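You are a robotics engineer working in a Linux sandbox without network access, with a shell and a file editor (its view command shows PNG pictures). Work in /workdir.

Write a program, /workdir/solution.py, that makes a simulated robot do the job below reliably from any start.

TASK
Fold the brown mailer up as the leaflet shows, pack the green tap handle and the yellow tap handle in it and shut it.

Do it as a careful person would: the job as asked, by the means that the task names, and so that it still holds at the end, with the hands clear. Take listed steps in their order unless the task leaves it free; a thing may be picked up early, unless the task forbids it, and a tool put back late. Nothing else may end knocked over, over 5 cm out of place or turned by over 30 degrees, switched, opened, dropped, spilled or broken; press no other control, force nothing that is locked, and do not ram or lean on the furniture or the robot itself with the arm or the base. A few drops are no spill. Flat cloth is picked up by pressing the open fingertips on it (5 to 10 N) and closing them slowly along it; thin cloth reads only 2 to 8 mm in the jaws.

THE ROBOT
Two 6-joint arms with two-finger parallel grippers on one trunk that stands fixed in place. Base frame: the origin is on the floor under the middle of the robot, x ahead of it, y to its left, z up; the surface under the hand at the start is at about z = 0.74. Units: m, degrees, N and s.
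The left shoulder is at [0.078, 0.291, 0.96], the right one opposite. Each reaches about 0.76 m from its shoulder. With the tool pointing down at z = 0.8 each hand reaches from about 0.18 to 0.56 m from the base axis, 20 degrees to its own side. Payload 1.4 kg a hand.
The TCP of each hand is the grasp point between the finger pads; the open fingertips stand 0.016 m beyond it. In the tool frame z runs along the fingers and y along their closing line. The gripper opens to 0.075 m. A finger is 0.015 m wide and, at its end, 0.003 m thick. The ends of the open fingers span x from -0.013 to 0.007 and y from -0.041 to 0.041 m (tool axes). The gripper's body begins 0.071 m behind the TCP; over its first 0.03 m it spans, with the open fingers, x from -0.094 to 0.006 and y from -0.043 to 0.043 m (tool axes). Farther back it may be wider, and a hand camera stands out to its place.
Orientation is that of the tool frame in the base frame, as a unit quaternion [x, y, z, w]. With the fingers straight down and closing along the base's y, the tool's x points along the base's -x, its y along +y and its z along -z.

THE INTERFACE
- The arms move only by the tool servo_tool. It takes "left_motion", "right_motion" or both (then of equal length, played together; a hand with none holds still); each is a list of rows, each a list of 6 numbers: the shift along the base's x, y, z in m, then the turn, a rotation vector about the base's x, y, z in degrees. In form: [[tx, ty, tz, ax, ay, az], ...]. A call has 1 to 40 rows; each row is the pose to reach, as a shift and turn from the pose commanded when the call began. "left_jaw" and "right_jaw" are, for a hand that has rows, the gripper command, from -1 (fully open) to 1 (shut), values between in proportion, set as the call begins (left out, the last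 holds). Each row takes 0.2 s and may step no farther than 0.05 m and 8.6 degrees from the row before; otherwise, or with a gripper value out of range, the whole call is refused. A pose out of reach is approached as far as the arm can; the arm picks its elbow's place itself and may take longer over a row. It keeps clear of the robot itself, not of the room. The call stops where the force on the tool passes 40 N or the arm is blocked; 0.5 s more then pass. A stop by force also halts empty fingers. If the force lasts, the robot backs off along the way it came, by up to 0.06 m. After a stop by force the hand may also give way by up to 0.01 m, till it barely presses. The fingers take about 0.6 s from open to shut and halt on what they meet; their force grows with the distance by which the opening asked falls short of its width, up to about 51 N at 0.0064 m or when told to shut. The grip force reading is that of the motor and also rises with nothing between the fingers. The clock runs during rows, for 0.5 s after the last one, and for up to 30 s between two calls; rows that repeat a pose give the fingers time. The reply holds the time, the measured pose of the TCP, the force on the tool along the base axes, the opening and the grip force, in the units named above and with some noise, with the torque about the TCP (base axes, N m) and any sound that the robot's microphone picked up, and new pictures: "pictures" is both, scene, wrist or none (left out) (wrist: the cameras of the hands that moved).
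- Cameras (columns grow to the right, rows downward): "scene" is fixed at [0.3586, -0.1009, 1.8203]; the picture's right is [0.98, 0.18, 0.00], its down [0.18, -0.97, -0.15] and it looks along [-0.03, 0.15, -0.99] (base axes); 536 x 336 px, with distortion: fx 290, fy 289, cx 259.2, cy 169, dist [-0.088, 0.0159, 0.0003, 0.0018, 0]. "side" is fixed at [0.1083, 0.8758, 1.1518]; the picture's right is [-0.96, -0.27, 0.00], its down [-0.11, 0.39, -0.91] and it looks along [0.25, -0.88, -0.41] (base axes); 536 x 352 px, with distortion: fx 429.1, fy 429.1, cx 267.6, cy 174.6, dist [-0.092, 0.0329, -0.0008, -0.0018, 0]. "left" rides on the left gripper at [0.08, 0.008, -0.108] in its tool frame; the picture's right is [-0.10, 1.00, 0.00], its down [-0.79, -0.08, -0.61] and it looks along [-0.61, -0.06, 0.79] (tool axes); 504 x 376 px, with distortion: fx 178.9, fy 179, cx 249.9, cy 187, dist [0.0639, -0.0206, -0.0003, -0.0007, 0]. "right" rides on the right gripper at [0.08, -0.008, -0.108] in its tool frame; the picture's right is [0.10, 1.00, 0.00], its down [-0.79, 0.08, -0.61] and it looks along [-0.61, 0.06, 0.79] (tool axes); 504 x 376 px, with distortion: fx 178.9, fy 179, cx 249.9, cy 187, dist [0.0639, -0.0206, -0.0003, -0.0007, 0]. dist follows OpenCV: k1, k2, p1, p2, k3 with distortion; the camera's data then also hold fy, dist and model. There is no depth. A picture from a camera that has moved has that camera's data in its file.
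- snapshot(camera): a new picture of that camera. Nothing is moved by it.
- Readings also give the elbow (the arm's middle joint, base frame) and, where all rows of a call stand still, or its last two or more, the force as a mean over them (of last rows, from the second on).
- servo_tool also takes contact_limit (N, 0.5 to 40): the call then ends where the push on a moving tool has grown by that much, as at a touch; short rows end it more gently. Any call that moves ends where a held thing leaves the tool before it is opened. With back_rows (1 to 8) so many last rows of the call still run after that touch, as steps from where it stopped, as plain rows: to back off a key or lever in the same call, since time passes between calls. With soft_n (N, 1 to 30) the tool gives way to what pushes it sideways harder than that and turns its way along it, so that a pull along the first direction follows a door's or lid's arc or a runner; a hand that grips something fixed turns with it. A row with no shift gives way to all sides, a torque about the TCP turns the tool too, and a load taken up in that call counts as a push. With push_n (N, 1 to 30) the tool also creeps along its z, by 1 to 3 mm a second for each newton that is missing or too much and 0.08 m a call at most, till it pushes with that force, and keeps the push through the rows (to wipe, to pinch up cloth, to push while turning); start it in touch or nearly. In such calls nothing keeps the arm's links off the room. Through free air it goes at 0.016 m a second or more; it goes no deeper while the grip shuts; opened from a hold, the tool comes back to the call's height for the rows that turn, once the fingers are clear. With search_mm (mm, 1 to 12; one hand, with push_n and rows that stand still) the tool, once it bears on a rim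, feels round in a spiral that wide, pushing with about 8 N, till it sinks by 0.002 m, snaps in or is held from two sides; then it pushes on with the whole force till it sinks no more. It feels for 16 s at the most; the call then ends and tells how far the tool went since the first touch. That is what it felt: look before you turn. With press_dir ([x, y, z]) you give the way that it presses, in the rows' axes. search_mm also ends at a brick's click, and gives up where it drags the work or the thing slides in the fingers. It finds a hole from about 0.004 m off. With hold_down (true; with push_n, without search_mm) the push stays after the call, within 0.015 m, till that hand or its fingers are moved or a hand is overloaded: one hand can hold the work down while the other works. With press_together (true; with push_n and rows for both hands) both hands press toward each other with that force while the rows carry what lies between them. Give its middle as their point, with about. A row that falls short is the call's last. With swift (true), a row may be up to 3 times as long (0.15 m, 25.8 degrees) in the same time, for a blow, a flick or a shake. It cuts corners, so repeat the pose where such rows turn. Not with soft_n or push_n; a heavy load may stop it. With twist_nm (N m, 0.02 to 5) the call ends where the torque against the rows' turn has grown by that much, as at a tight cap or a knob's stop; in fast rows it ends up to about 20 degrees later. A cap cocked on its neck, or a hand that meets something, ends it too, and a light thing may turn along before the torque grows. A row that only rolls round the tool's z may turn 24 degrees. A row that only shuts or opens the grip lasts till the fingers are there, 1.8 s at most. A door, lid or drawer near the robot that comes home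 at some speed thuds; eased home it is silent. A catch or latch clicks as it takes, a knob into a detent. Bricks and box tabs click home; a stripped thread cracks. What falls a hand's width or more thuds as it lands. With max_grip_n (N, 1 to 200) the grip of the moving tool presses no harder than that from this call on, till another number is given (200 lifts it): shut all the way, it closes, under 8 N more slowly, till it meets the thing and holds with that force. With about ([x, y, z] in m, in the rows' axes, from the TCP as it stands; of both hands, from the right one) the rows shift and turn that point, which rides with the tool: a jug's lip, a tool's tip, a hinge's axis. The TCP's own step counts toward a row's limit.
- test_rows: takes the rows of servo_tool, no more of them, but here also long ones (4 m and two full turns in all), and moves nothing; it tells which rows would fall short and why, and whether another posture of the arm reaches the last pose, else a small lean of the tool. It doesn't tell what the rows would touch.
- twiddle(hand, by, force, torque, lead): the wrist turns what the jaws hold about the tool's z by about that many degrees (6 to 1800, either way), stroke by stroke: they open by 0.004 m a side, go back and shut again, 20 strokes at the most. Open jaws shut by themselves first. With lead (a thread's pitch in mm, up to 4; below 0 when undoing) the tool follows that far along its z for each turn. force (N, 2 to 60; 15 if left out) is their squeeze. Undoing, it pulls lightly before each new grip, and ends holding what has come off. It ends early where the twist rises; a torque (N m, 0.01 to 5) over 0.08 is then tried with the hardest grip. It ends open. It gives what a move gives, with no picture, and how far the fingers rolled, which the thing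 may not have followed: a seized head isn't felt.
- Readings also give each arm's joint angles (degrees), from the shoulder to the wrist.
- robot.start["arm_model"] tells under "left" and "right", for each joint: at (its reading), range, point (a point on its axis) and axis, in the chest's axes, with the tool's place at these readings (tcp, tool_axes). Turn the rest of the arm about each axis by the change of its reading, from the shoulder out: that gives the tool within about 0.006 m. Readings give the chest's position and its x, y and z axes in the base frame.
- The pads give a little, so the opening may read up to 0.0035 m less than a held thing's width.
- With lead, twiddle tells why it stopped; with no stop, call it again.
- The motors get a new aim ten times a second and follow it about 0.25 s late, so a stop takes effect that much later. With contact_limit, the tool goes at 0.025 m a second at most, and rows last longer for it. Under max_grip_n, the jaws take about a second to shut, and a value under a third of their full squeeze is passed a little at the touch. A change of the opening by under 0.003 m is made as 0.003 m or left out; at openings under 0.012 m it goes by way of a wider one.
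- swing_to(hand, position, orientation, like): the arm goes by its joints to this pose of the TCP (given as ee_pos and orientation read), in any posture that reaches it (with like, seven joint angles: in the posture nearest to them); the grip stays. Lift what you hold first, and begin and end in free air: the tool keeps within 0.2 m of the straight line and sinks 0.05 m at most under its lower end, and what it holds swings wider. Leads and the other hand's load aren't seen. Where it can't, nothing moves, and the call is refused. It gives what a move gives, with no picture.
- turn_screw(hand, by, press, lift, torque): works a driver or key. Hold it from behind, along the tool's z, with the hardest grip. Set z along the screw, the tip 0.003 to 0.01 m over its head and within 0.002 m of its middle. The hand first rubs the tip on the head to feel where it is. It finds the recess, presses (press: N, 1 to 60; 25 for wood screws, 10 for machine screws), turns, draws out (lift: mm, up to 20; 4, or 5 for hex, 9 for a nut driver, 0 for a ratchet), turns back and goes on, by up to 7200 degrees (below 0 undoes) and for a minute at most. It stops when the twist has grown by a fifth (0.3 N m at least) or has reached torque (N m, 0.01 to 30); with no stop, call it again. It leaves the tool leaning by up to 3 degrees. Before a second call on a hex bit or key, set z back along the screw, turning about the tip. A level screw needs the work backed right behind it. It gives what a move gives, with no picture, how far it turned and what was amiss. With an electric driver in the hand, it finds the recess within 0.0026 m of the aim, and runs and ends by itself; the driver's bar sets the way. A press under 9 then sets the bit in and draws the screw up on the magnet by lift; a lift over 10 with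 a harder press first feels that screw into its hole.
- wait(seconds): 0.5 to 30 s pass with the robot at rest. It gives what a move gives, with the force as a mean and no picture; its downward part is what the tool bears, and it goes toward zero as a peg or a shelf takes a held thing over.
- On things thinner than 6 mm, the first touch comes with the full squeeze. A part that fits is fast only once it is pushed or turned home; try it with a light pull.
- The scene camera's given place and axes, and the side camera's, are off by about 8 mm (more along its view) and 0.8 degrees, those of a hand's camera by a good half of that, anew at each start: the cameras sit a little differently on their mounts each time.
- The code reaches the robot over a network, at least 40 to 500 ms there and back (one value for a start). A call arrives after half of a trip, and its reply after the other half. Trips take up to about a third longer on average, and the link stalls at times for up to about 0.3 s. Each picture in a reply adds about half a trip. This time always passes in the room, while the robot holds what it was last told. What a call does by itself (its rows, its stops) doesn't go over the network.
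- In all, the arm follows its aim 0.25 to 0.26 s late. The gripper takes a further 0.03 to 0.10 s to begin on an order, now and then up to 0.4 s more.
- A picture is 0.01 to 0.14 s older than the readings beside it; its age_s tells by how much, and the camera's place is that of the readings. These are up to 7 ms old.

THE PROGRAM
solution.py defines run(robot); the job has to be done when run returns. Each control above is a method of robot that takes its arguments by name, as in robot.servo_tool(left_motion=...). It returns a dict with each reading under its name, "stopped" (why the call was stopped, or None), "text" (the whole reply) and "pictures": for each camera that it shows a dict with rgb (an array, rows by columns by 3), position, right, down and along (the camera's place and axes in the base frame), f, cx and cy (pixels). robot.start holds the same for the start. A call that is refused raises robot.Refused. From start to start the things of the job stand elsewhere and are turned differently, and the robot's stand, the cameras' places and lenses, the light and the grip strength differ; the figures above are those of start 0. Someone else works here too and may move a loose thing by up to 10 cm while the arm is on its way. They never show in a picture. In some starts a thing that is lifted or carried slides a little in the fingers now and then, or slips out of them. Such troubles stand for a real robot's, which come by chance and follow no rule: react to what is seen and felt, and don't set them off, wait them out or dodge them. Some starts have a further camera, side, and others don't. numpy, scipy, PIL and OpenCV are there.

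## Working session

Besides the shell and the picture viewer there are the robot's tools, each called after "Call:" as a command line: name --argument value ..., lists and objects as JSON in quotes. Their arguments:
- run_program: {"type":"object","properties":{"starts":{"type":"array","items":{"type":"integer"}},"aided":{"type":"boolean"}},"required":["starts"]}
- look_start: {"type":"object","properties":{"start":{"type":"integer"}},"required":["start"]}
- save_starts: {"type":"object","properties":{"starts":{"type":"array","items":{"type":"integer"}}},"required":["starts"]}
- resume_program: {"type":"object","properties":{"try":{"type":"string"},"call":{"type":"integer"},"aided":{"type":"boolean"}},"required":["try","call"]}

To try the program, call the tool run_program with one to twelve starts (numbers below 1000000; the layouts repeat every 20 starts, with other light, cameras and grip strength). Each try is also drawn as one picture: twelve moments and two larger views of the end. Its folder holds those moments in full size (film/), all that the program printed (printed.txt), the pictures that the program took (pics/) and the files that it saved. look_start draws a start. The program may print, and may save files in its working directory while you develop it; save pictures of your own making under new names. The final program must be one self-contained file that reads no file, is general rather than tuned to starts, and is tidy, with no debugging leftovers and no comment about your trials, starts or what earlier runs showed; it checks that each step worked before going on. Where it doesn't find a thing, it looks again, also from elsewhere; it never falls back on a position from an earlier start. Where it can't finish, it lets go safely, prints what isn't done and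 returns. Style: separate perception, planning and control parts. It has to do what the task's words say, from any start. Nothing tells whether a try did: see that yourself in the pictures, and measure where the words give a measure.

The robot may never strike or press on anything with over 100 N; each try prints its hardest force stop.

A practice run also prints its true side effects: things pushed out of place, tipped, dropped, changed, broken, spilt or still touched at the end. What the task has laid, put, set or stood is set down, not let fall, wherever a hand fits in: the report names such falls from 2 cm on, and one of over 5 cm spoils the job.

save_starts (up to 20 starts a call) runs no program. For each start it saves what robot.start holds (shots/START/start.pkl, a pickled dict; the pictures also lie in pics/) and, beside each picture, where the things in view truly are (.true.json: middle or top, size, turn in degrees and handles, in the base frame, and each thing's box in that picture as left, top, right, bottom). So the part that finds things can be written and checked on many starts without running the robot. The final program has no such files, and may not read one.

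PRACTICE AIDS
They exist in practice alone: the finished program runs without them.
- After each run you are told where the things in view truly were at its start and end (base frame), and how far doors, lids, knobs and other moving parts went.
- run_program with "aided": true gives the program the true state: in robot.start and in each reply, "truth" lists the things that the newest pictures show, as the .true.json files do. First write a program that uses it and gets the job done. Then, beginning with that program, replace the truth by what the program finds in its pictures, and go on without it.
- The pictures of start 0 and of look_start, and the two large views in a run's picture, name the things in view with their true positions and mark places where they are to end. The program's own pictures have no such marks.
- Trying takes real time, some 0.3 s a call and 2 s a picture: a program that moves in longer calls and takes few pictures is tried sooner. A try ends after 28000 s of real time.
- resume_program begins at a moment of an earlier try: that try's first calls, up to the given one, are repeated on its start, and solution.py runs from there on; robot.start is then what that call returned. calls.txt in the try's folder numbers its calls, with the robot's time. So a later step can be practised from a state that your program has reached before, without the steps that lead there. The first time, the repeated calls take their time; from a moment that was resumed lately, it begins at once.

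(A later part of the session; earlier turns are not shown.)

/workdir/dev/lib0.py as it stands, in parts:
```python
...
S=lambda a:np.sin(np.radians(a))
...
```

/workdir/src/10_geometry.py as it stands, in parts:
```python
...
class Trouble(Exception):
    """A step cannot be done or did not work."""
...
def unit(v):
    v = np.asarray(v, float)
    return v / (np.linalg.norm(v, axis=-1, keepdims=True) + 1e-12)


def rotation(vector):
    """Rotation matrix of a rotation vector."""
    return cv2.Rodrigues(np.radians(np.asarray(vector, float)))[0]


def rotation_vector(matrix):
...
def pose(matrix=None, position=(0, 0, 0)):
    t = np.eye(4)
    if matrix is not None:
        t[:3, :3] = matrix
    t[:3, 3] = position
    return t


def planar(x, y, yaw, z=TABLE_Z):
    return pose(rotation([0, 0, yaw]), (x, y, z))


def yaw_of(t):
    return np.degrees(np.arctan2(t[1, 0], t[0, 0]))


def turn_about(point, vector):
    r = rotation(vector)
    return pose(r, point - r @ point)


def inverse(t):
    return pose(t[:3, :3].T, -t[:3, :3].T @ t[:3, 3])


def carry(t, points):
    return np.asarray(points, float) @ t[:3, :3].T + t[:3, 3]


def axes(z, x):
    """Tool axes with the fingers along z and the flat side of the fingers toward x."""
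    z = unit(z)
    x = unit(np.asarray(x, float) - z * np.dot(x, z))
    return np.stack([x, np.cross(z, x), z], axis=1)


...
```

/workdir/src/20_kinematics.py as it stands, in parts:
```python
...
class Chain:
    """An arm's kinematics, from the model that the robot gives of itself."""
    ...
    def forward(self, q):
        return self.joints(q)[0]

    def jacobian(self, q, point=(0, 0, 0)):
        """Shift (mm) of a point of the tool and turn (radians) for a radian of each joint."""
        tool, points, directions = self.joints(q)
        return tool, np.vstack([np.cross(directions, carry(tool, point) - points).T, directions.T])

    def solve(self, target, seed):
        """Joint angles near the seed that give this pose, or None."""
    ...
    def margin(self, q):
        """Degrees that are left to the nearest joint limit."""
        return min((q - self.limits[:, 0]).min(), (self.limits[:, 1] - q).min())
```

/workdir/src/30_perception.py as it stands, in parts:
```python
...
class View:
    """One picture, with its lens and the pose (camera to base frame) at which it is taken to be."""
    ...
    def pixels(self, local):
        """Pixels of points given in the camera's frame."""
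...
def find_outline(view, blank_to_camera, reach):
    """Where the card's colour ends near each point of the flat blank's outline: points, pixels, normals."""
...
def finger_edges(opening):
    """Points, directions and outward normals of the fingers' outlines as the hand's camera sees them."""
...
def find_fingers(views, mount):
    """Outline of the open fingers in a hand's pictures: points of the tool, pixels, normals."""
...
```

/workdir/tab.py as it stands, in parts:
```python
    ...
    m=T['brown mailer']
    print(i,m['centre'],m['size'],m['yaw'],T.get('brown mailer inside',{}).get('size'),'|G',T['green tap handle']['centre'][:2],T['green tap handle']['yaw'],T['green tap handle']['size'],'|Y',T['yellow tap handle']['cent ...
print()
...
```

```bash
cd /workdir; cat src/30_perception.py; cat dev/lib0.py; cat dev/a4.py
```

```text
# ======================================================================================
# Perception
# ======================================================================================

class View:
    """One picture, with its lens and the pose (camera to base frame) at which it is taken to be."""

    def __init__(self, name, picture):
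        self.name = name
        self.rgb = np.asarray(picture["rgb"], np.float32)
        self.focal = np.array([picture["f"], picture.get("fy", picture["f"])])
        self.centre = np.array([picture["cx"], picture["cy"]])
        self.dist = np.array(picture.get("dist", np.zeros(5)), float)
        self.given = pose(axes(picture["along"], picture["right"]), np.array(picture["position"]) * 1000)
        self.pose = self.given
        self.grey = self.rgb.mean(axis=2)
        self.warmth = self.rgb[..., 0] - self.rgb[..., 2]
        self.joints = None
        self.opening = None

    def pixels(self, local):
        """Pixels of points given in the camera's frame."""
        xy = local[..., :2] / np.maximum(local[..., 2:], 1.0)
        x, y = xy[..., 0], xy[..., 1]
        r2 = np.minimum(x * x + y * y, 3.5)
        k1, k2, p1, p2, k3 = self.dist
        bent = xy * (1 + r2 * (k1 + r2 * (k2 + r2 * k3)))[..., None]
        bent += np.stack([2 * p1 * x * y + p2 * (r2 + 2 * x * x), p1 * (r2 + 2 * y * y) + 2 * p2 * x * y], -1)
        return bent * self.focal + self.centre

    def project(self, points):
        return self.pixels(carry(inverse(self.pose), points))

    def on_plane(self, pixels, z):
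        """Where the rays through these pixels meet a level plane."""
        matrix = np.array([[self.focal[0], 0, self.centre[0]], [0, self.focal[1], self.centre[1]], [0, 0, 1]])
        xy = cv2.undistortPoints(np.asarray(pixels, float).reshape(-1, 1, 2), matrix, self.dist)[:, 0]
        rays = np.c_[xy, np.ones(len(xy))] @ self.pose[:3, :3].T
        return self.pose[:3, 3] + rays * ((z - self.pose[2, 3]) / rays[:, 2])[:, None]


def sample(image, pixels):
    return map_coordinates(image, [pixels[..., 1], pixels[..., 0]], order=1, cval=np.nan)


def strongest(response, offsets):
    """Offset, to a fraction of a step, and height of the peak in each row."""
    response = np.nan_to_num(response)
    rows = np.arange(len(response))
    k = response[:, 1:-1].argmax(axis=1) + 1
    a, b, c = response[rows, k - 1], response[rows, k], response[rows, k + 1]
    shift = np.clip(0.5 * (a - c) / np.minimum(a - 2 * b + c, -1e-9), -1, 1)
    return offsets[k] + shift * (offsets[1] - offsets[0]), b, k


def image_normals(view, local, along, outward):
    """Pixels of edge points given in the camera's frame, and the edges' outward normals there."""
    uv = view.pixels(local)
    normals = unit((view.pixels(local + along) - uv)[:, ::-1] * [1, -1])
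    return uv, normals * np.sign(((view.pixels(local + outward) - uv) * normals).sum(axis=1))[:, None]


def blank_outline(spacing=4.0):
    """Points on the top face's outline of the flat blank, with outward normals; slits are left out."""
    points, normals = [], []
    for _, _, _, outline in PANELS.values():
        corners = np.array([c[:2] for c in outline], float)
        turn = np.sign(cv2.contourArea(corners.astype(np.float32), oriented=True))
        for a, b, (_, _, cut) in zip(corners, np.roll(corners, -1, axis=0), outline):
            length = np.linalg.norm(b - a)
            if cut and length > 5:
                count = max(1, int(length / spacing))
                points += [a + (b - a) * (k + 0.5) / count for k in range(count)]
                normals += [turn * np.array([b[1] - a[1], a[0] - b[0]]) / length] * count
    points, normals = np.array(points), np.array(normals)
    free = ~on_blank(points + 4.5 * normals)
    return np.c_[points[free], np.full(free.sum(), CARD)], np.c_[normals[free], np.zeros(free.sum())]


def blank_mask():
    """The flat blank at a pixel a mm, its origin at MASK_ORIGIN."""
    mask = np.zeros((2 * MASK_ORIGIN, 2 * MASK_ORIGIN), np.uint8)
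    for _, _, _, outline in PANELS.values():
        cv2.fillPoly(mask, [np.int32(np.round([np.add(c[:2], MASK_ORIGIN) for c in outline]))], 1)
    return mask


def on_blank(points):
    ij = np.clip(np.round(points[..., :2]).astype(int) + MASK_ORIGIN, 0, 2 * MASK_ORIGIN - 1)
    return BLANK_MASK[ij[..., 1], ij[..., 0]] > 0


MASK_ORIGIN = 320
BLANK_MASK = blank_mask()
OUTLINE, OUTLINE_NORMALS = blank_outline()


def find_outline(view, blank_to_camera, reach):
    """Where the card's colour ends near each point of the flat blank's outline: points, pixels, normals."""
    local, turn = carry(blank_to_camera, OUTLINE), blank_to_camera[:3, :3].T
    uv, normals = image_normals(view, local, np.cross(OUTLINE_NORMALS, [0, 0, 1]) @ turn, OUTLINE_NORMALS @ turn)
    offsets = np.arange(-reach - 4, reach + 4.01, 0.5)
    line = uv[:, None] + normals[:, None] * offsets[:, None]
    warmth, grey = sample(view.warmth, line), sample(view.grey, line)
    fall = -gaussian_filter1d(np.nan_to_num(warmth), 2, axis=1, order=1)[:, 7:-7]
    offset, strength, k = strongest(fall, offsets[7:-7])
    rows = np.arange(len(uv))
    inside, outside = grey[rows, k], grey[rows, k + 14]
    good = (strength > 0.016 * inside) & (outside > 0.55 * inside) & np.isfinite(grey).all(axis=1) & (local[:, 2] > 30)
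    if view.joints is not None:
        good &= uv[:, 1] < view.centre[1] + 70
    return OUTLINE[good], (uv + normals * offset[:, None])[good], normals[good]


def align_blank(view, blank_to_camera):
    """The flat blank's pose in a camera's frame, from a guess; with the edge points that it rests on."""
    pivot = np.array([0, 0, 150.0])
    x = np.zeros(6)

    def moved(x):
        return pose(None, x[3:]) @ turn_about(pivot, x[:3]) @ blank_to_camera

    for reach in (20, 14, 8, 4, 2, 2):
        points, pixels, normals = find_outline(view, moved(x), reach)
        fit = least_squares(lambda x: np.r_[((view.pixels(carry(moved(x), points)) - pixels) * normals).sum(axis=1),
                                            x[:3] / 12, x[3:] / 33], x, loss="cauchy", f_scale=reach / 6)
        x = fit.x
    near = np.abs(fit.fun[:-6]) < 0.8
    return moved(x), (points[near], pixels[near], normals[near])


FINGER_EDGES = (((7, 2.1, 13), (7, 4.9, 0), (0, 1, 0)), ((7, 4.9, 0), (7, 7.3, -9), (0, 1, 0)),
                ((7, 8.5, -13), (7, 19.0, -42), (0, 1, 0)), ((-5, 0, 14), (-34, 0, -14), (0, -1, 0)))


def finger_edges(opening):
    """Points, directions and outward normals of the fingers' outlines as the hand's camera sees them."""
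    points, along, outward = [], [], []
    for s in (1, -1):
        flip = np.array([1, s, 1])
        for a, b, out in FINGER_EDGES:
            a, b = ((np.array(p) + [0, opening / 2, 0]) * flip for p in (a, b))
            for share in np.linspace(0.05, 0.95, 8):
                points.append(a + (b - a) * share)
                along.append(unit(b - a))
                outward.append(np.array(out) * flip)
    return np.array(points), np.array(along), np.array(outward, float)


def find_fingers(views, mount):
    """Outline of the open fingers in a hand's pictures: points of the tool, pixels, normals."""
    view = views[0]
    bright = np.log(np.max([v.rgb.max(axis=2) for v in views], axis=0) + 10)
    points, along, outward = finger_edges(np.median([v.opening for v in views]))
    shift = np.zeros(3)
    for reach in (12, 8, 4, 2):
        to_camera = inverse(pose(None, shift) @ mount)
        turn = to_camera[:3, :3].T
        uv, normals = image_normals(view, carry(to_camera, points), along @ turn, outward @ turn)
        offsets = np.arange(-reach - 3, reach + 3.01, 0.5)
        profile = np.exp(sample(bright, uv[:, None] + normals[:, None] * offsets[:, None]))
        offset, _, _ = strongest(gaussian_filter1d(profile, 2, axis=1, order=1)[:, 5:-5], offsets[5:-5])
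        pixels = uv + normals * offset[:, None]
        fit = least_squares(lambda x: np.r_[((view.pixels(carry(inverse(pose(None, x) @ mount), points)) - pixels)
                                             * normals).sum(axis=1), x / 10], shift, loss="cauchy", f_scale=reach / 5)
        shift = fit.x
    return shift, (points, pixels, normals), fit.fun[:-3]


import numpy as np, pickle, os, time
from scipy.spatial.transform import Rotation as Rot, Slerp
np.set_printoptions(precision=3,suppress=True,linewidth=200)
def rv(v): return Rot.from_rotvec(np.radians(v)).as_matrix()
def Rx(a): return rv([a,0,0])
def Ry(a): return rv([0,a,0])
def Rz(a): return rv([0,0,a])
DOWN=np.diag([-1.,1,-1])
class Bot:
    def __init__(s,robot):
        s.r=robot; s.last=robot.start; s.cmd={h:s.meas(h) for h in('left','right')}; s.log=[]
    def meas(s,h):
        return np.array(s.last[h+'_ee_pos']),Rot.from_quat(s.last[h+'_orientation']).as_matrix()
    def path(s,h,way,step,rstep):
        p0,R0=s.cmd[h]; out=[]
        for p,R in way:
            p=np.array(p,float); d=Rot.from_matrix(R@R0.T).as_rotvec()
            n=max(1,int(np.ceil(max(np.linalg.norm(p-p0)/step,np.degrees(np.linalg.norm(d))/rstep))))
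            for k in range(1,n+1): out.append((p0+(p-p0)*k/n,Rot.from_rotvec(d*k/n).as_matrix()@R0))
            p0,R0=p,R
        return out
    def go(s,left=None,right=None,step=0.03,rstep=7,lj=None,rj=None,**kw):
        P={h:s.path(h,w,step,rstep) for h,w in(('left',left),('right',right)) if w is not None}
        n=max(len(p) for p in P.values())
        for h in P: P[h]+=[P[h][-1]]*(n-len(P[h]))
        for i in range(0,n,40):
            a=dict(kw)
            if i+40<n: a.pop('pictures',None)
            for h in P:
                p0,R0=s.cmd[h]
                a[h+'_motion']=[list(p-p0)+list(np.degrees(Rot.from_matrix(R@R0.T).as_rotvec())) for p,R in P[h][i:i+40]]
                s.cmd[h]=P[h][i:i+40][-1]
            if lj is not None: a['left_jaw']=lj
            if rj is not None: a['right_jaw']=rj
            s.last=s.r.servo_tool(**a)
            s.keep(s.last,a)
            if 'out of reach' in s.last['text']: print('REACH',[l for l in s.last['text'].split('\n') if 'reach' in l])
            if s.last['stopped']:
                print('STOP',s.last['stopped'])
                for h in P: s.cmd[h]=s.meas(h)
                break
        return s.last
    def keep(s,r,a=None): s.log.append(dict(r,args=a,cmd=dict(s.cmd)))
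    def snap(s,c):
        r=s.r.snapshot(camera=c); s.keep(r); return r
    def save(s): pickle.dump(s.log,open('log.pkl','wb'))
def truth(r):
    return {t['name'].replace('brown mailer ',''):t for t in r.get('truth',[])}
AB={'back wall':'B','front wall':'F','lid':'lid','tuck flap':'tuck'}
for s_,S_ in(('left','L'),('right','R')):
    AB.update({s_+' back ear':S_+'be',s_+' front ear':S_+'fe',s_+' outer wall':S_+'o',s_+' wall top':S_+'t',s_+' inner wall':S_+'i',s_+' lid wing':S_+'w'})
def angles(r):
    T=truth(r); m=T.get('brown mailer')
    s=' '.join(f"{AB[k]}={T[k]['now']:.0f}" for k in AB if k in T and abs(T[k]['now'])>0.6)
    return s+(f" M={m['centre']},{m['yaw']},t{m['tilt']}" if m else '')
def frame(robot):
    m=truth(robot.start)['brown mailer']; return np.array(m['centre'][:2]+[0.74]),Rz(m['yaw']+90)
def tool(z,x):
    z=np.array(z,float);z/=np.linalg.norm(z);x=np.array(x,float);x=x-z*(x@z);x/=np.linalg.norm(x)
    return np.stack([x,np.cross(z,x),z],1)
S=lambda a:np.sin(np.radians(a))
C=lambda a:np.cos(np.radians(a))
import pickle,glob
exec(''.join(open(f).read() for f in sorted(glob.glob('/workdir/src/[123]*.py'))))
np.set_printoptions(precision=2,suppress=True,linewidth=200)
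R=[];Sh=[]
for st in range(20):
    s=pickle.load(open(f'/workdir/shots/{st}/start.pkl','rb'))
    for h in HANDS:
        v=View(h,s['pictures'][h]);v.opening=75
        from scipy.spatial.transform import Rotation as Rot
        T=pose(Rot.from_quat(s[h+'_orientation']).as_matrix(),np.array(s[h+'_ee_pos'])*1000)
        m=inverse(T)@v.given
        sh,_,res=find_fingers([v],m);R.append(res);Sh.append(np.r_[sh,m[:3,3]*[1,SIDE[h],1],m[:3,0]*[SIDE[h],1,SIDE[h]]*100,m[:3,2]*[1,SIDE[h],1]*100])
R=np.array(R);Sh=np.array(Sh)
print(Sh.mean(0),Sh.std(0));print(np.median(R[0::2],0).reshape(8,8));print(np.median(R[1::2],0).reshape(8,8)[[0,3,4,7]]);print(np.median(np.abs(R-np.median(R,0))));print(Sh[8:10,:3])
```

```bash
cd /workdir; cat dev/a2.py; cat dev/e4.py; cat dev/kin0.py; cat dev/sheet.py
```

```text
from fit0 import *
s=pickle.load(open('shots/4/start.pkl','rb'));D=pickle.load(open('dev/cal4.pkl','rb'))
def rot(v): return Rot.from_rotvec(v).as_matrix()
for h in('left','right'):
    K=Kin(s['arm_model'][h]);S=[d for d in D if d['h']==h and d['e']<0.35 and len(d['obs'][0])>100]
    for d in S:
        r=d['r'];p=np.array(r[h+'_ee_pos']);R=Rot.from_quat(r[h+'_orientation']).as_matrix();c=d['c']
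        Rc=np.stack([c['right'],c['down'],c['along']]).T
        d['mR']=R.T@Rc;d['mt']=R.T@(c['position']-p)
        d['q']=K.ik(p,R,np.array(r[h+'_joint angles'])[J]);_,_,Pp,A=K.fk(d['q'],True)
        g=np.array([0,0,-9.81]);coms=[(Pp[1]+Pp[2])/2,(Pp[2]+Pp[3])/2,Pp[3],Pp[4],p+R@[-0.04,0,-0.08]];ms=[1.2,0.8,0.4,0.35,0.7];first=[1,2,3,4,5]
        d['tg']=np.array([sum(A[j]@np.cross(x-Pp[j],m*g) for x,m,f in zip(coms,ms,first) if f>=j) for j in range(6)])
        d['dir']=np.clip((K.ik(*r['cmd'][h],d['q'])-d['q'])/0.5,-1,1)
    mR=Rot.from_matrix([d['mR'] for d in S]).mean().as_matrix();mt=np.mean([d['mt'] for d in S],0)
    def model(x,d,use):
        dq=x[:6]+use[0]*x[6:12]*d['tg']+use[1]*x[12:18]*np.tanh(d['tg']/0.05)+use[2]*x[18:24]*d['dir']
        p,R=K.fk(d['q']+dq);Rc=R@mR@rot(np.radians(x[24:27]));pc=p+R@(mt+x[27:30]/1000)
        M=rot([0,0,np.radians(x[32])])@d['M'];cm=d['cm']+np.r_[x[30:32],0]/1000
        return Rc.T@M,Rc.T@(cm-pc)
    sig=np.r_[[3]*6,[1]*6,[2]*6,[1]*6,[.4]*3,[3]*3,[.5]*3]
    def errs(x,use):
        o=[]
        for d in S:
            R,t=model(x,d,use);R0,t0=d['T'];tip=mR.T@(np.array([0,0,.016])-mt)
            o.append(np.r_[np.degrees(Rot.from_matrix(R@R0.T).as_rotvec()),1000*(R.T@(tip-t)-R0.T@(tip-t0))])
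        return np.array(o)
    for use in([0,0,0],[1,0,0],[1,1,0],[1,0,1],[1,1,1]):
        r=least_squares(lambda x:np.r_[(errs(x,use)/[.2,.2,.2,.6,.6,.6]).ravel(),x/sig],np.zeros(33),loss='soft_l1');x=r.x
        print(h,len(S),use,'rms',np.sqrt((errs(x,use)**2).mean(0)))
        if use in([1,0,0],[1,1,1]): print('  off',x[:6],'sag',x[6:12],'bl',x[12:18],'dir',x[18:24],'mount',x[24:30])
    print('raw',np.sqrt((errs(0*x,use)**2).mean(0)))
def run(robot):
    t0=time.time()
    b=Bot(robot); c,M=frame(robot); rng=np.random.default_rng(1)
    K={h:Kin(robot.start['arm_model'][h]) for h in('left','right')}
    def P(p,R,pt=(0,0,16)): return (c+M@np.array(p)/1000-M@R@np.array(pt)/1000,M@R)
    def qm(h): return np.array(b.last[h+'_joint angles'])[J]
    for h,s in(('left',1),('right',-1)):
        k=K[h]; home=P([-30,s*330,130],DOWN)
        b.go(**{h:[home]})
    for h,s in(('left',1),('right',-1)):
        k=K[h]; home=b.cmd[h]
        n=0; last=None
        while n<22:
            R=rv(np.r_[rng.uniform(-35,35,2),0])@Rz(s*rng.uniform(-120,20))@DOWN
            p,R=P([rng.uniform(-70,130),s*rng.uniform(-40,170),rng.uniform(50,130)],R)
            cam=p+R@[0.08,0,-0.108]; heel=p+R@[-0.095,0,-0.05]
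            if min(cam[2],heel[2])<0.79 or cam[0]<0.18: continue
            q0=qm(h); ok=True
            for pp,RR in b.path(h,[(p,R)],0.03,7):
                q0=k.ik(pp,RR,q0); ok&=bool(np.all(q0>k.rng[:,0]+4)and np.all(q0<k.rng[:,1]-4))
            if not ok: continue
            b.go(**{h:[(p,R)]*3},pictures='wrist'); n+=1
        p,R=P([0,s*120,0],tool([0,-s*S(15),-C(15)],[-1,0,0]))
        b.go(**{h:[(p+[0,0,0.06],R)]},**{h[0]+'j':1})
        for d in([0,0,-15],[0,0,-30],[0,0,-45],[10,0,-45],[-10,0,-45],[0,0,-45],[0,12,-45],[0,-12,-45],[0,0,-45],[0,0,-30],[0,0,-15]):
            b.go(**{h:[(p+np.array(d)/1000,R)]*5},pictures='wrist' if d[2]==-45 and h=='left' else 'none')
        b.go(**{h:[(p+[0,0,0.06],R),home]},**{h[0]+'j':-1})
        if h=='left': b.snap('scene')
    b.save(); print('wall',time.time()-t0)
import numpy as np
from scipy.spatial.transform import Rotation as Rot
J=[0,1,3,4,5,6]
class Kin:
    def __init__(s,m,chest=np.array([0,0,0.96])):
        s.at=np.array(m['at'])[J]; s.rng=np.array(m['range'])[J]; s.pt=np.array(m['point'])[J]+chest
        s.ax=np.array(m['axis'])[J]; s.ax/=np.linalg.norm(s.ax,axis=1)[:,None]
        s.p=np.array(m['tcp'])+chest; s.R=Rot.from_matrix(np.array(m['tool_axes']).T).as_matrix()
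    def fk(s,q,full=False):
        R=np.eye(3);t=np.zeros(3);P=[];A=[]
        for i in range(6):
            P.append(R@s.pt[i]+t);A.append(R@s.ax[i])
            Ri=Rot.from_rotvec(s.ax[i]*np.radians(q[i]-s.at[i])).as_matrix()
            t=t+R@(s.pt[i]-Ri@s.pt[i]);R=R@Ri
        p=R@s.p+t
        return (p,R@s.R,np.array(P),np.array(A)) if full else (p,R@s.R)
    def ik(s,p,R,q):
        q=np.array(q,float)
        for _ in range(50):
            a,B,P,A=s.fk(q,True)
            e=np.r_[p-a,0.2*Rot.from_matrix(R@B.T).as_rotvec()]
            if np.linalg.norm(e)<1e-6: break
            Jm=np.vstack([np.cross(A,a-P).T,0.2*A.T])
            d=np.degrees(np.linalg.solve(Jm.T@Jm+1e-6*np.eye(6),Jm.T@e)); q+=d*min(1,20/np.abs(d).max())
        return q
import sys,glob
from PIL import Image,ImageDraw
def sheet(files,cols,scale=1,crop=None,out='/workdir/v/s.png',rot=False):
    ims=[]
    for f in files:
        im=Image.open(f).convert('RGB')
        if rot and ('left' in f or 'right' in f): im=im.rotate(180)
        if crop: im=im.crop(crop)
        im=im.resize((int(im.width*scale),int(im.height*scale)),Image.LANCZOS)
        ImageDraw.Draw(im).text((3,3),f.split('/')[-1][:-4],fill=(255,0,0)); ims.append(im)
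    w=max(i.width for i in ims);h=max(i.height for i in ims)
    W=Image.new('RGB',(w*cols,h*((len(ims)+cols-1)//cols)))
    for k,i in enumerate(ims): W.paste(i,(w*(k%cols),h*(k//cols)))
    W.save(out)
if __name__=='__main__':
    a=sys.argv[1:]
    fs=[f for p in a[2:] for f in sorted(glob.glob(p))]
    sheet(fs,int(a[0]),float(a[1]))
```

View /workdir/start0/pics/000_side.png

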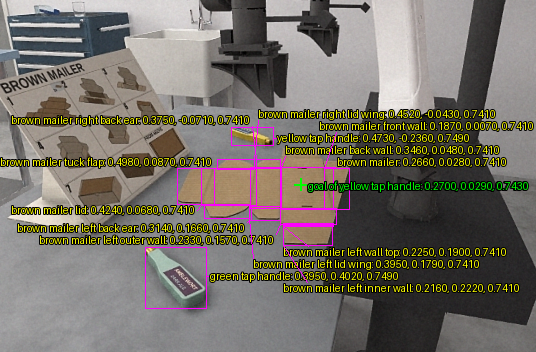

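View /workdir/start0/pics/000_scene.png

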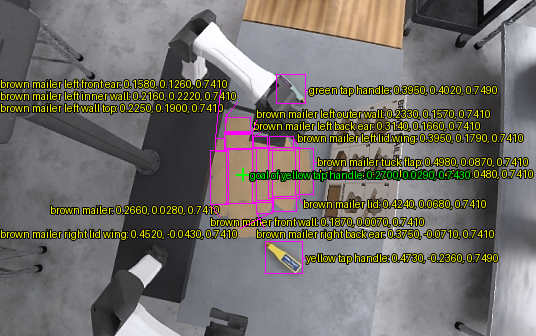

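```bash
cd /workdir; cat > dev/a5.py <<'EOF'
import pickle,glob
exec(''.join(open(f).read() for f in sorted(glob.glob('/workdir/src/[123]*.py'))))
from scipy.spatial.transform import Rotation as Rot
np.set_printoptions(precision=2,suppress=True,linewidth=200)
D=[]
for st in range(20):
    s=pickle.load(open(f'/workdir/shots/{st}/start.pkl','rb'))
    for h in HANDS:
        v=View(h,s['pictures'][h]);v.opening=75
        T=pose(Rot.from_quat(s[h+'_orientation']).as_matrix(),np.array(s[h+'_ee_pos'])*1000)
        m=inverse(T)@v.given
        sh,(p,px,n),res=find_fingers([v],m);D.append((v,m,px,n,sh))
E0=FINGER_EDGES
def edges(x):
    out=[]
    for k,(a,b,o) in enumerate(E0):
        d=np.array([0,1,0.]) if k<3 else np.array([-.7,0,.7])
        out.append((tuple(np.array(a)+d*x[2*k]+[0,x[8]*(k==3),0]),tuple(np.array(b)+d*x[2*k+1]+[0,x[8]*(k==3),0]),o))
    return out
def res(x):
    global FINGER_EDGES
    FINGER_EDGES=edges(x[:9]);p=finger_edges(75)[0];S=x[9:].reshape(-1,3);o=[]
    for (v,m,px,n,_),s in zip(D,S):
        o.append(((v.pixels(carry(inverse(pose(None,s)@m),p))-px)*n).sum(1))
    return np.r_[np.concatenate(o),S.mean(0)*10,x[:9]*0.1]
x=np.r_[np.zeros(9),np.array([d[4] for d in D]).ravel()]
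r=least_squares(res,x,loss='soft_l1',f_scale=0.3)
print(r.x[:9]);print(np.array([np.r_[a,b] for a,b,_ in edges(r.x[:9])]))
R=r.fun[:40*64].reshape(40,64);print(np.median(R[0::2],0).reshape(8,8));print(np.median(R[1::2],0).reshape(8,8));S=r.x[9:].reshape(-1,3);print(S.mean(0),S.std(0),S[8:10])
EOF
python3 dev/a5.py; python3 - <<'EOF'
from PIL import Image
im=Image.open('/workdir/shots/4/pics/'+sorted(__import__('os').listdir('/workdir/shots/4/pics'))[0]) if 0 else None
import os;print(os.listdir('/workdir/shots/4'),os.listdir('/workdir/pics')[:12])
EOF
```

```text
[ 0.5  -0.03 -0.12 -0.98 -1.01  0.6   2.59 -4.81  0.31]
[[  7.     2.6   13.     7.     4.87   0.  ]
 [  7.     4.78   0.     7.     6.32  -9.  ]
 [  7.     7.49 -13.     7.    19.6  -42.  ]
 [ -6.81   0.31  15.81 -30.63   0.31 -17.37]]
[[ 0.02  0.03  0.04  0.02 -0.    0.04  0.02  0.  ]
 [-0.02 -0.01 -0.01 -0.05 -0.05 -0.01 -0.01 -0.02]
 [-0.1  -0.05 -0.   -0.06 -0.09 -0.04 -0.   -0.09]
 [-0.   -0.13 -0.32 -0.37 -0.23 -0.06  0.04  0.21]
 [-0.03 -0.03 -0.02 -0.    0.    0.   -0.01  0.01]
 [-0.02  0.    0.04  0.05  0.05  0.02  0.02  0.03]
 [ 0.08  0.05  0.09  0.12  0.14  0.07  0.11  0.02]
 [ 0.52  0.22  0.07 -0.09 -0.07 -0.03  0.06  0.08]]
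[[ 0.09  0.13  0.06  0.06  0.05  0.05  0.03  0.03]
 [ 0.03  0.01  0.    0.01  0.01  0.01 -0.03 -0.03]
 [-0.1  -0.13 -0.14 -0.18 -0.23 -0.27 -0.3  -0.38]
 [ 0.17 -0.02 -0.14 -0.29 -0.26 -0.18 -0.06  0.07]
 [-0.07 -0.06 -0.06 -0.05 -0.06 -0.04 -0.02  0.01]
 [-0.01 -0.02 -0.    0.02  0.03  0.04  0.05  0.04]
 [ 0.14  0.07  0.12  0.12  0.19  0.2   0.21  0.22]
 [ 0.31  0.11 -0.07 -0.16 -0.05  0.1   0.22  0.34]]
[ 0.   -0.02  0.  ] [4.12 2.71 3.98] [[ 5.11 -2.29 -0.94]
 [-1.39  0.58 -2.43]]
['start.pkl', 'pics'] []
```

```bash
cd /workdir; python3 - <<'EOF'
import re
s=open('src/30_perception.py').read()
a=s.index('FINGER_EDGES = ('); b=s.index('def finger_edges')
s=s[:a]+'''FINGER_EDGES = (((7, 2.6, 13), (7, 4.85, 0), (0, 1, 0)), ((7, 4.8, 0), (7, 6.3, -9), (0, 1, 0)),
                ((7, 7.5, -13), (7, 19.6, -42), (0, 1, 0)), ((-6.8, 0.3, 15.8), (-30.6, 0.3, -17.4), (0, -1, 0)))


'''+s[b:]
open('src/30_perception.py','w').write(s)
import pickle,json,glob,numpy as np
for st in range(20):
    f=glob.glob(f'shots/{st}/pics/*scene.true.json')[0]
    T=json.load(open(f)); T=T if isinstance(T,list) else T.get('things',T)
    d={t['name']:t for t in T}
    if st==0: print([ (k,v) for k,v in d.items() if 'leaf' in k])
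    def g(n):
        k=[k for k in d if k==n or (n=='leaf' and n in k)]
        return (np.round(np.array(d[k[0]]['centre'][:2])*1000).astype(int).tolist(),round(d[k[0]]['yaw'])) if k else None
    print(st,g('brown mailer'),'leaf',g('leaf'),'G',g('green tap handle'),'Y',g('yellow tap handle'))
s=pickle.load(open('shots/3/start.pkl','rb'))
print({k:v for k,v in s.items() if k not in('pictures','text')})
EOF
```

```text
[]
0 ([266, 28], -76) leaf None G ([395, 402], 145) Y ([473, -236], -28)
1 ([283, -32], -88) leaf None G ([378, 335], -87) Y ([343, -287], -179)
2 ([292, 77], -116) leaf None G ([539, 387], -50) Y ([473, -218], -41)
3 ([368, 42], -90) leaf None G ([475, 423], -91) Y ([566, -192], -173)
4 ([332, 40], -73) leaf None G ([463, 340], 37) Y ([452, -186], 13)
5 ([272, 16], -91) leaf None G ([482, 293], -106) Y ([277, -461], -99)
6 ([267, -107], -93) leaf None G ([508, 257], 135) Y ([408, -404], -19)
7 ([278, 8], -64) leaf None G ([486, 276], -171) Y ([276, -399], 7)
8 ([266, -18], -105) leaf None G ([432, 333], -152) Y ([372, -280], -135)
9 ([400, -143], -84) leaf None G ([442, 267], 107) Y ([455, -455], 28)
10 ([512, -140], 118) leaf None G ([699, 298], -130) Y ([397, -430], -70)
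11 ([333, -30], -84) leaf None G ([492, 270], -9) Y ([394, -401], -142)
12 ([321, 99], -74) leaf None G ([396, 378], -58) Y ([466, -211], 132)
13 ([284, -30], -73) leaf None G ([496, 196], 1) Y ([412, -340], 77)
14 ([440, -5], -91) leaf None G ([519, 356], -148) Y ([611, -375], 21)
15 ([286, 115], -98) leaf None G ([249, 390], 35) Y ([413, -214], 37)
16 ([263, -123], -111) leaf None G ([317, 249], 105) Y ([434, -560], 90)
17 ([306, -48], -103) leaf None G ([482, 299], -139) Y ([392, -340], 125)
18 ([268, 75], -101) leaf None G ([434, 404], -70) Y ([510, -147], -11)
19 ([262, -103], -102) leaf None G ([480, 138], 78) Y ([460, -391], 98)
{'stopped': None, 'time_s': 0.0, 'left_ee_pos': [0.3406, 0.2032, 0.974], 'left_orientation': [0.003, 1.0, 0.004, 0.003], 'left_wrist_force': [-0.4, -0.3, -0.4], 'left_moment': [0.01, -0.02, -0.01], 'left_gripper_width': 0.075, 'left_grasp_force': 0.0, 'left_joint angles': [16.9, 14.5, 0.0, 89.6, 75.8, 90.4, 16.6], 'left_elbow': [0.142, 0.2749, 1.216], 'right_ee_pos': [0.358, -0.4795, 0.9525], 'right_orientation': [0.009, 1.0, -0.009, 0.003], 'right_wrist_force': [0.0, -0.6, -0.6], 'right_moment': [0.01, 0.0, -0.01], 'right_gripper_width': 0.075, 'right_grasp_force': 0.1, 'right_joint angles': [-27.5, 24.8, 0.0, 80.5, 73.9, 90.8, -26.5], 'right_elbow': [0.1759, -0.3599, 1.2001], 'chest position': [0.0, 0.0002, 0.9599], 'chest axes': [[1.0, 0.0004, 0.0], [-0.0004, 1.0, 0.0], [0.0, 0.0, 1.0]], 'arm_model': {'left': {'at': [16.86, 14.47, 0.0, 89.56, 75.81, 90.42, 16.58], 'range': [[-148.0, 173.0], [-88.0, 118.0], [0.0, 0.0], [2.0, 175.0], [-88.0, 88.0], [2.0, 178.0], [-118.0, 118.0]], 'point': [[0.06, 0.3, -0.0409], [0.0791, 0.2942, 0.0], [0.0791, 0.2942, 0.0], [0.1422, 0.2751, 0.2556], [0.3836, 0.2019, 0.2545], [0.4217, 0.1904, 0.1806], [0.384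, 0.2021, 0.1452]], 'axis': [[0.0, 0.0, -1.0], [0.29, 0.957, 0.0], [0.0, 0.0, 0.0], [0.29, 0.957, 0.0], [0.29, 0.957, 0.0], [0.957, -0.29, 0.0029], [-0.0049, -0.0062, 1.0]], 'slides': [False, False, False, False, False, False, False], 'tcp': [0.3407, 0.2031, 0.014], 'tool_axes': [[-1.0, 0.0048, -0.0048], [0.0048, 1.0, 0.0063], [0.0049, 0.0062, -1.0]]}, 'right': {'at': [-27.47, 24.84, 0.0, 80.46, 73.92, 90.75, -26.47], 'range': [[-148.0, 173.0], [-88.0, 118.0], [0.0, 0.0], [2.0, 175.0], [-88.0, 88.0], [2.0, 178.0], [-118.0, 118.0]], 'point': [[0.06, -0.3, -0.0409], [0.0778, -0.3092, 0.0], [0.0778, -0.3092, 0.0], [0.1762, -0.3604, 0.2396], [0.3999, -0.4767, 0.2328], [0.4358, -0.4954, 0.1594], [0.401, -0.4778, 0.1235]], 'axis': [[0.0, 0.0, 1.0], [0.4613, 0.8872, 0.0], [0.0, 0.0, 0.0], [0.4613, 0.8872, 0.0], [0.4613, 0.8872, 0.0], [-0.8871, 0.4613, -0.0137], [0.0061, -0.0179, -0.9998]], 'slides': [False, False, False, False, False, False, False], 'tcp': [0.3578, -0.4794, -0.0077], 'tool_axes': [[-0.9998, 0.0175, -0.0064], [0.0176, 0.9997, -0.0178], [0.0061, -0.0179, -0.9998]]}}}
```

```bash
cd /workdir; cat > src/50_control.py <<'EOF'
# ======================================================================================
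# Control
# ======================================================================================

FRICTION_LAG = np.array([0.35, 1.2, 0.9, 0.8, 0.9, 0.8])
JOINT_STIFFNESS = np.array([70.0, 70.0, 70.0, 20.0, 20.0, 10.0]) * 1000
ROW_SHIFT, ROW_TURN, MOST_ROWS = 48.0, 8.3, 40


def read_pose(reply, hand):
    x, y, z, w = unit(reply[f"{hand}_orientation"])
    v = np.array([x, y, z])
    matrix = (w * w - v @ v) * np.eye(3) + 2 * np.outer(v, v) + 2 * w * np.cross(np.eye(3), v)
    return pose(matrix, np.array(reply[f"{hand}_ee_pos"]) * 1000)


class Arm:
    """One arm: its readings, its errors as far as they are known, and what it was last told."""

    def __init__(self, name, start):
        self.name = name
        chest = pose(np.array(start["chest axes"]).T, np.array(start["chest position"]) * 1000)
        self.chain = Chain(start["arm_model"][name], chest)
        self.offsets = np.zeros(6)
        self.mount = inverse(read_pose(start, name)) @ View(name, start["pictures"][name]).given
        self.lags = np.array([FRICTION_LAG, FRICTION_LAG])
        self.read(start)
        self.give_in()

    def read(self, reply):
        coarse = np.array(reply[f"{self.name}_joint angles"])[JOINTS]
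        fine = self.chain.solve(read_pose(reply, self.name), coarse)
        self.q = coarse if fine is None or np.abs(fine - coarse).max() > 1 else fine
        self.opening = reply[f"{self.name}_gripper_width"] * 1000
        self.force = np.array(reply[f"{self.name}_wrist_force"])

    def give_in(self):
        """The robot has taken the measured pose as its command."""
        self.aim, self.goal, self.push = self.q.copy(), self.q.copy(), np.zeros(3)

    @property
    def pose(self):
        return self.chain.forward(self.q + self.offsets)

    @property
    def target(self):
        return self.chain.forward(self.goal + self.offsets)

    @property
    def miss(self):
        """From where the fingertips are to where they are meant to be."""
        return carry(self.target, TIP) - carry(self.pose, TIP)

    def trace(self, steps):
        """Joint readings that put the true tool at each step's pose."""
        goals, q = [], self.goal + self.offsets
        for step in steps:
            q = self.chain.solve(step.pose, q)
            if q is None or self.chain.margin(q - self.offsets) < 1.5:
                raise Trouble(f"the {self.name} arm cannot reach a pose that it needs")
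            goals.append(q - self.offsets)
        return np.array(goals)

    def bend(self, q, push):
        """How far the soft joints must be commanded beyond their place to push with this force."""
        return np.degrees(self.chain.jacobian(q, TIP)[1][:3].T @ push / JOINT_STIFFNESS)

    def lead(self, goals, steps, linger):
        """Commands for the rows: ahead of the goal by the friction's lag while a joint moves."""
        aims, loaded = [], np.any(self.push)
        was = self.goal + self.bend(self.goal, self.push) if loaded else self.q
        for goal, step in zip(goals, steps):
            wanted = goal + self.bend(goal, step.push)
            way = np.clip((wanted - was) / 0.04, -1, 1)
            aims.append(wanted + way * np.where(way > 0, *self.lags))
            was = wanted
        aims += [aims[-1]] * linger + [was]
        limits = self.chain.limits
        return np.clip(aims, limits[:, 0] + 0.3, limits[:, 1] - 0.3), way

    def learn(self, way):
        """After a move through free air, what is left of each joint's error is a lag misjudged."""
        for j in np.flatnonzero(np.abs(way) == 1):
            row = 0 if way[j] > 0 else 1
            self.lags[row, j] += 0.5 * np.clip((self.goal[j] - self.q[j]) * way[j], -0.4, 0.4)


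class Rig:
    """Both arms and the cameras."""

    def __init__(self, robot):
        self.robot = robot
        self.reply = robot.start
        self.arms = {hand: Arm(hand, robot.start) for hand in HANDS}

    def call(self, control, **arguments):
        self.reply = getattr(self.robot, control)(**arguments)
        for arm in self.arms.values():
            arm.read(self.reply)
        return self.reply

    def look(self, camera):
        view = View(camera, self.call("snapshot", camera=camera)["pictures"][camera])
        if camera in self.arms:
            arm = self.arms[camera]
            view.joints, view.opening, view.pose = arm.q, arm.opening, arm.pose @ arm.mount
        return view

    def move(self, paths, speed=30.0, spin=6.0, jaws=None, linger=1, free=False, **options):
        """Takes the hands along their paths of steps together; speed and spin are for one row."""
        steps = {hand: subdivide(Step(self.arms[hand].target, self.arms[hand].push), path, speed, spin)
                 for hand, path in paths.items()}
        count = max(map(len, steps.values()))
        aims, goals, ways = {}, {}, {}
        for hand, own in steps.items():
            arm = self.arms[hand]
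            goals[hand] = arm.trace(own)
            aims[hand], ways[hand] = arm.lead(goals[hand], own, linger + count - len(own))
        for hand, opening in (jaws or {}).items():
            options[f"{hand}_jaw"] = float(np.clip(1 - 2 * opening / JAW_SPAN, -1, 1))
        self.play(aims, options)
        for hand, own in steps.items():
            arm = self.arms[hand]
            arm.goal, arm.push = goals[hand][-1], own[-1].push
            if free:
                arm.learn(ways[hand])

    def play(self, aims, options):
        rows = [{hand: self.arms[hand].aim for hand in aims}]
        for i in range(len(next(iter(aims.values())))):
            last = rows[-1]
            parts = max(row_count(*map(self.arms[hand].chain.forward, (last[hand], aims[hand][i])),
                                  ROW_SHIFT, ROW_TURN, (0, 0, 0)) for hand in aims)
            rows += [{hand: last[hand] + (aims[hand][i] - last[hand]) * (k + 1) / parts for hand in aims}
                     for k in range(parts)]
        for first in range(1, len(rows), MOST_ROWS):
            chunk = rows[first:first + MOST_ROWS]
            for hand in aims:
                arm = self.arms[hand]
                origin = arm.chain.forward(arm.aim)
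                options[f"{hand}_motion"] = [
                    [*(t[:3, 3] - origin[:3, 3]) / 1000, *rotation_vector(t[:3, :3] @ origin[:3, :3].T)]
                    for t in (arm.chain.forward(row[hand]) for row in chunk)]
                arm.aim = chunk[-1][hand]
            reply = self.call("servo_tool", **options)
            if reply["stopped"] or "out of reach" in reply["text"]:
                for hand in aims:
                    self.arms[hand].give_in()
                raise Trouble(f"a move ended early: {reply['stopped'] or 'out of reach'}")

    def settle(self, *hands, within=0.7):
        """Nudges hands that are in free air until they are where they are meant to be."""
        for _ in range(3):
            off = [hand for hand in hands if np.linalg.norm(self.arms[hand].miss) > within]
            if not off:
                return
            self.move({hand: [Step(self.arms[hand].target)] for hand in off}, linger=2, free=True)

    def grip(self, hand, opening, **options):
        """Opens or shuts the fingers while the arm holds still."""
        self.call("servo_tool", **{f"{hand}_motion": [[0.0] * 6] * 2,
                                   f"{hand}_jaw": float(np.clip(1 - 2 * opening / JAW_SPAN, -1, 1))}, **options)


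EOF
cat > src/40_planning.py <<'EOF'
# ======================================================================================
# Planning
# ======================================================================================

TIP = np.array([0.0, 0.0, TIP_Z])


class Step:
    """A pose of the tool, and the force with which the fingertips are to push there."""

    def __init__(self, tool, push=(0, 0, 0)):
        self.pose = tool
        self.push = np.asarray(push, float)


def placed(matrix, position, point=TIP):
    """The pose of a tool with these axes that has one of its points at a position."""
    return pose(matrix, np.asarray(position, float) - matrix @ point)


def shifted(t, shift):
    return pose(None, shift) @ t


def row_count(a, b, speed, spin, point=TIP):
    shift = np.linalg.norm(carry(b, point) - carry(a, point))
    turn = np.linalg.norm(rotation_vector(b[:3, :3] @ a[:3, :3].T))
    return max(1, int(np.ceil(max(shift / speed, turn / spin) - 1e-6)))


def subdivide(start, path, speed, spin):
    """The path in steps of one row, with the fingertips on straight lines."""
    steps = []
    for end in path:
        end = end if isinstance(end, Step) else Step(end)
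        count = max(row_count(start.pose, end.pose, speed, spin),
                    int(np.ceil(np.linalg.norm(end.push - start.push) / 3 - 1e-6)))
        a, b = carry(start.pose, TIP), carry(end.pose, TIP)
        turn = rotation_vector(end.pose[:3, :3] @ start.pose[:3, :3].T)
        for share in np.arange(1, count + 1) / count:
            steps.append(Step(placed(rotation(turn * share) @ start.pose[:3, :3], a + (b - a) * share),
                              start.push + (end.push - start.push) * share))
        start = end
    return steps


EOF
cat > src/35_calibration.py <<'EOF'
def calibrate(arms, sightings, fingers, blank):
    """Joint offsets and camera mounts of both arms, and the blank's pose, from the hands' views of it.

    A sighting is a hand, its joint readings, the blank's pose in its camera and the weight of that pose.
    """
    spread = np.r_[np.tile(np.r_[[3.0] * 6, [4.0] * 3, [0.3] * 3], 2), [30.0] * 3]

    def unpack(x):
        parts = dict(zip(HANDS, (x[:12], x[12:24])))
        mounts = {hand: shifted(arms[hand].mount, p[6:9]) @ pose(rotation(p[9:])) for hand, p in parts.items()}
        return parts, mounts, blank @ planar(*x[24:], z=0)

    def residuals(x):
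        parts, mounts, place = unpack(x)
        out = [x / spread] + [(parts[hand][6:9] - fingers[hand]) / 1.0 for hand in HANDS]
        for hand, joints, seen, weight in sightings:
            camera = arms[hand].chain.forward(joints + parts[hand][:6]) @ mounts[hand]
            out.append(weight @ pose_error(inverse(camera) @ place @ inverse(seen)))
        return np.concatenate(out)

    fit = least_squares(residuals, np.zeros(27), loss="soft_l1")
    fit = least_squares(residuals, fit.x, loss="cauchy", f_scale=2.0)
    parts, mounts, place = unpack(fit.x)
    misfits = np.sqrt((fit.fun[33:].reshape(-1, 6) ** 2).mean(axis=1))
    return {hand: p[:6] for hand, p in parts.items()}, mounts, place, misfits


EOF
python3 - <<'EOF'
s=open('/workdir/src/30_perception.py').read()
a=s.index('def align_blank'); b=s.index('FINGER_EDGES = (')
s=s[:a]+'''SIGHT_PIVOT = np.array([0, 0, 150.0])
ARM_NOISE = np.array([0.25, 0.25, 0.25, 0.8, 0.8, 0.8])


def pose_error(t):
    """A small move in a camera's frame, as a turn about and a shift of a point near the fingertips."""
    return np.r_[rotation_vector(t), carry(t, SIGHT_PIVOT) - SIGHT_PIVOT]


def align_blank(view, blank_to_camera):
    """The flat blank's pose in a camera's frame, from a guess; its weight, and how many edge points fit."""
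    x = np.zeros(6)

    def moved(x):
        return pose(None, x[3:]) @ turn_about(SIGHT_PIVOT, x[:3]) @ blank_to_camera

    for reach in (20, 14, 8, 4, 2, 2):
        points, pixels, normals = find_outline(view, moved(x), reach)
        fit = least_squares(lambda x: np.r_[((view.pixels(carry(moved(x), points)) - pixels) * normals).sum(axis=1),
                                            x[:3] / 12, x[3:] / 33], x, loss="cauchy", f_scale=reach / 6)
        x = fit.x
    covariance = np.linalg.inv(fit.jac.T @ fit.jac + 1e-4 * np.eye(6)) + np.diag(ARM_NOISE ** 2)
    return moved(x), np.linalg.inv(np.linalg.cholesky(covariance)), int((np.abs(fit.fun[:-6]) < 0.8).sum())


'''+s[b:]
s=s.replace('''    points, along, outward = finger_edges(np.median([v.opening for v in views]))''','''    points, along, outward = finger_edges(np.median([v.opening for v in views]))''')
s=s.replace('''    """Outline of the open fingers in a hand's pictures: points of the tool, pixels, normals."""''','''    """How far a hand's camera sits from its given place, from the outline of the fingers in its pictures."""''')
s=s.replace("    return shift, (points, pixels, normals), fit.fun[:-3]\n","    return shift\n")
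open('/workdir/src/30_perception.py','w').write(s)
EOF
cat > dev/lib.py <<'EOF'
import pickle, os, time
np.set_printoptions(precision=2,suppress=True,linewidth=200)
def truth(r):
    return {t['name'].replace('brown mailer ',''):t for t in r.get('truth',[])}
AB={'back wall':'B','front wall':'F','lid':'lid','tuck flap':'tuck'}
for s_,S_ in(('left','L'),('right','R')):
    AB.update({s_+' back ear':S_+'be',s_+' front ear':S_+'fe',s_+' outer wall':S_+'o',s_+' wall top':S_+'t',s_+' inner wall':S_+'i',s_+' lid wing':S_+'w'})
def angles(r):
    T=truth(r); m=T.get('brown mailer')
    s=' '.join(f"{AB[k]}={T[k]['now']:.0f}" for k in AB if k in T and abs(T[k]['now'])>0.6)
    return s+(f" M={np.round(np.array(m['centre'])*1000,1).tolist()},{m['yaw']+90:.1f},t{m['tilt']}" if m else '')
def true_frame(r):
    m=truth(r)['brown mailer']; return planar(m['centre'][0]*1000,m['centre'][1]*1000,m['yaw']+90)
DOWN=np.diag([-1.,1,-1])
def Rx(a): return rotation([a,0,0])
def Ry(a): return rotation([0,a,0])
def Rz(a): return rotation([0,0,a])
def show(rig,label,cam='side'):
    rig.call('snapshot',camera=cam)
    print(label,'|',angles(rig.reply),'|',' '.join(f"{h[0]}:miss{np.round(a.miss,1).tolist()} F{np.round(a.force).astype(int).tolist()}" for h,a in rig.arms.items()))
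def start_key(robot):
    return '%.4f_%.4f'%tuple(robot.start['left_ee_pos'][:2])+'_%.3f'%robot.start['pictures']['left']['f']
def dev_calibrate(rig,robot,n=10):
    M=true_frame(robot.start); f='/workdir/dev/cal_%s.pkl'%start_key(robot)
    home={h:M@placed(DOWN,[-30,SIDE[h]*330,130]) for h in HANDS}
    rig.move({h:[home[h]] for h in HANDS},free=True)
    if os.path.exists(f):
        off,mounts,place,lags=pickle.load(open(f,'rb'))
    else:
        rng=np.random.default_rng(1); S=[];fing={}
        for h,s in SIDE.items():
            arm=rig.arms[h];V=[]
            while len(V)<n:
                R=rotation(np.r_[rng.uniform(-35,35,2),0])@Rz(s*rng.uniform(-120,20))@DOWN
                t=M@placed(R,[rng.uniform(-70,130),s*rng.uniform(-10,170),rng.uniform(50,130)])
                cam,heel=carry(t,[[80,0,-108],[-95,0,-50]])
                if min(cam[2],heel[2])<790 or cam[0]<200: continue
                try:
                    g=arm.trace(subdivide(Step(arm.target),[t],30,6)+subdivide(Step(t),[home[h]],30,6))
                    if min(arm.chain.margin(q) for q in g)<5: continue
                except Trouble: continue
                rig.move({h:[t]},free=True); print(h,'miss',arm.miss,arm.goal-arm.q)
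                v=rig.look(h);V.append(v);seen,w,cnt=align_blank(v,inverse(v.pose)@M)
                if cnt>60: S.append((h,v.joints,seen,w))
            fing[h]=find_fingers(V,arm.mount); print(h,'lags',arm.lags,'fingers',fing[h])
            rig.move({h:[home[h]]},free=True)
        off,mounts,place,mis=calibrate(rig.arms,S,fing,M); print(off,mis,'place',(inverse(M)@place)[:3,3],yaw_of(inverse(M)@place))
        for h in HANDS: print(h,(mounts[h]-rig.arms[h].mount)[:3,3])
        lags={h:rig.arms[h].lags for h in HANDS}
        pickle.dump((off,mounts,place,lags),open('cal_%s.pkl'%start_key(robot),'wb'))
    for h in HANDS: a=rig.arms[h];a.offsets=off[h];a.mount=mounts[h];a.lags=lags[h]
    return place
EOF
cat > mk.sh <<'EOF'
#!/bin/bash
cd /workdir; cat src/[1-5]*.py dev/lib.py "$@" > solution.py; cp runs/*/cal_*.pkl dev/ 2>/dev/null; python3 -c "import ast;ast.parse(open('solution.py').read())"
EOF
chmod +x mk.sh
cat > dev/e5.py <<'EOF'
def run(robot):
    t0=time.time(); rig=Rig(robot); M=dev_calibrate(rig,robot); print('wall',time.time()-t0, rig.reply['time_s'])
    L,R=rig.arms['left'],rig.arms['right']
    for h,s in SIDE.items():
        a=rig.arms[h]; O=axes([0,-s*sin(25),-cos(25)],[-1,0,0])
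        rig.move({h:[M@placed(O,[0,s*150,40])]},free=True,jaws={h:0}); print(h,a.miss)
        rig.settle(h); print(' settled',a.miss)
        for p in([0,s*150,20],[10,s*150,20],[10,s*140,20],[0,s*150,12]):
            rig.move({h:[M@placed(O,p)]},free=True,speed=5); print('  ',p,a.miss)
        for F in(0,2,4,8,15):
            rig.move({h:[Step(M@placed(O,[0,s*150,1]),[0,0,-F])]},speed=3); print('  F',F,carry(inverse(M)@a.pose,TIP),a.force)
        rig.move({h:[M@placed(O,[0,s*150,3]),M@placed(O,[0,s*150,40]),M@placed(O,[0,s*250,80])]},speed=20)
    show(rig,'end')
EOF
./mk.sh dev/e5.py
```

```text
(no output)
```

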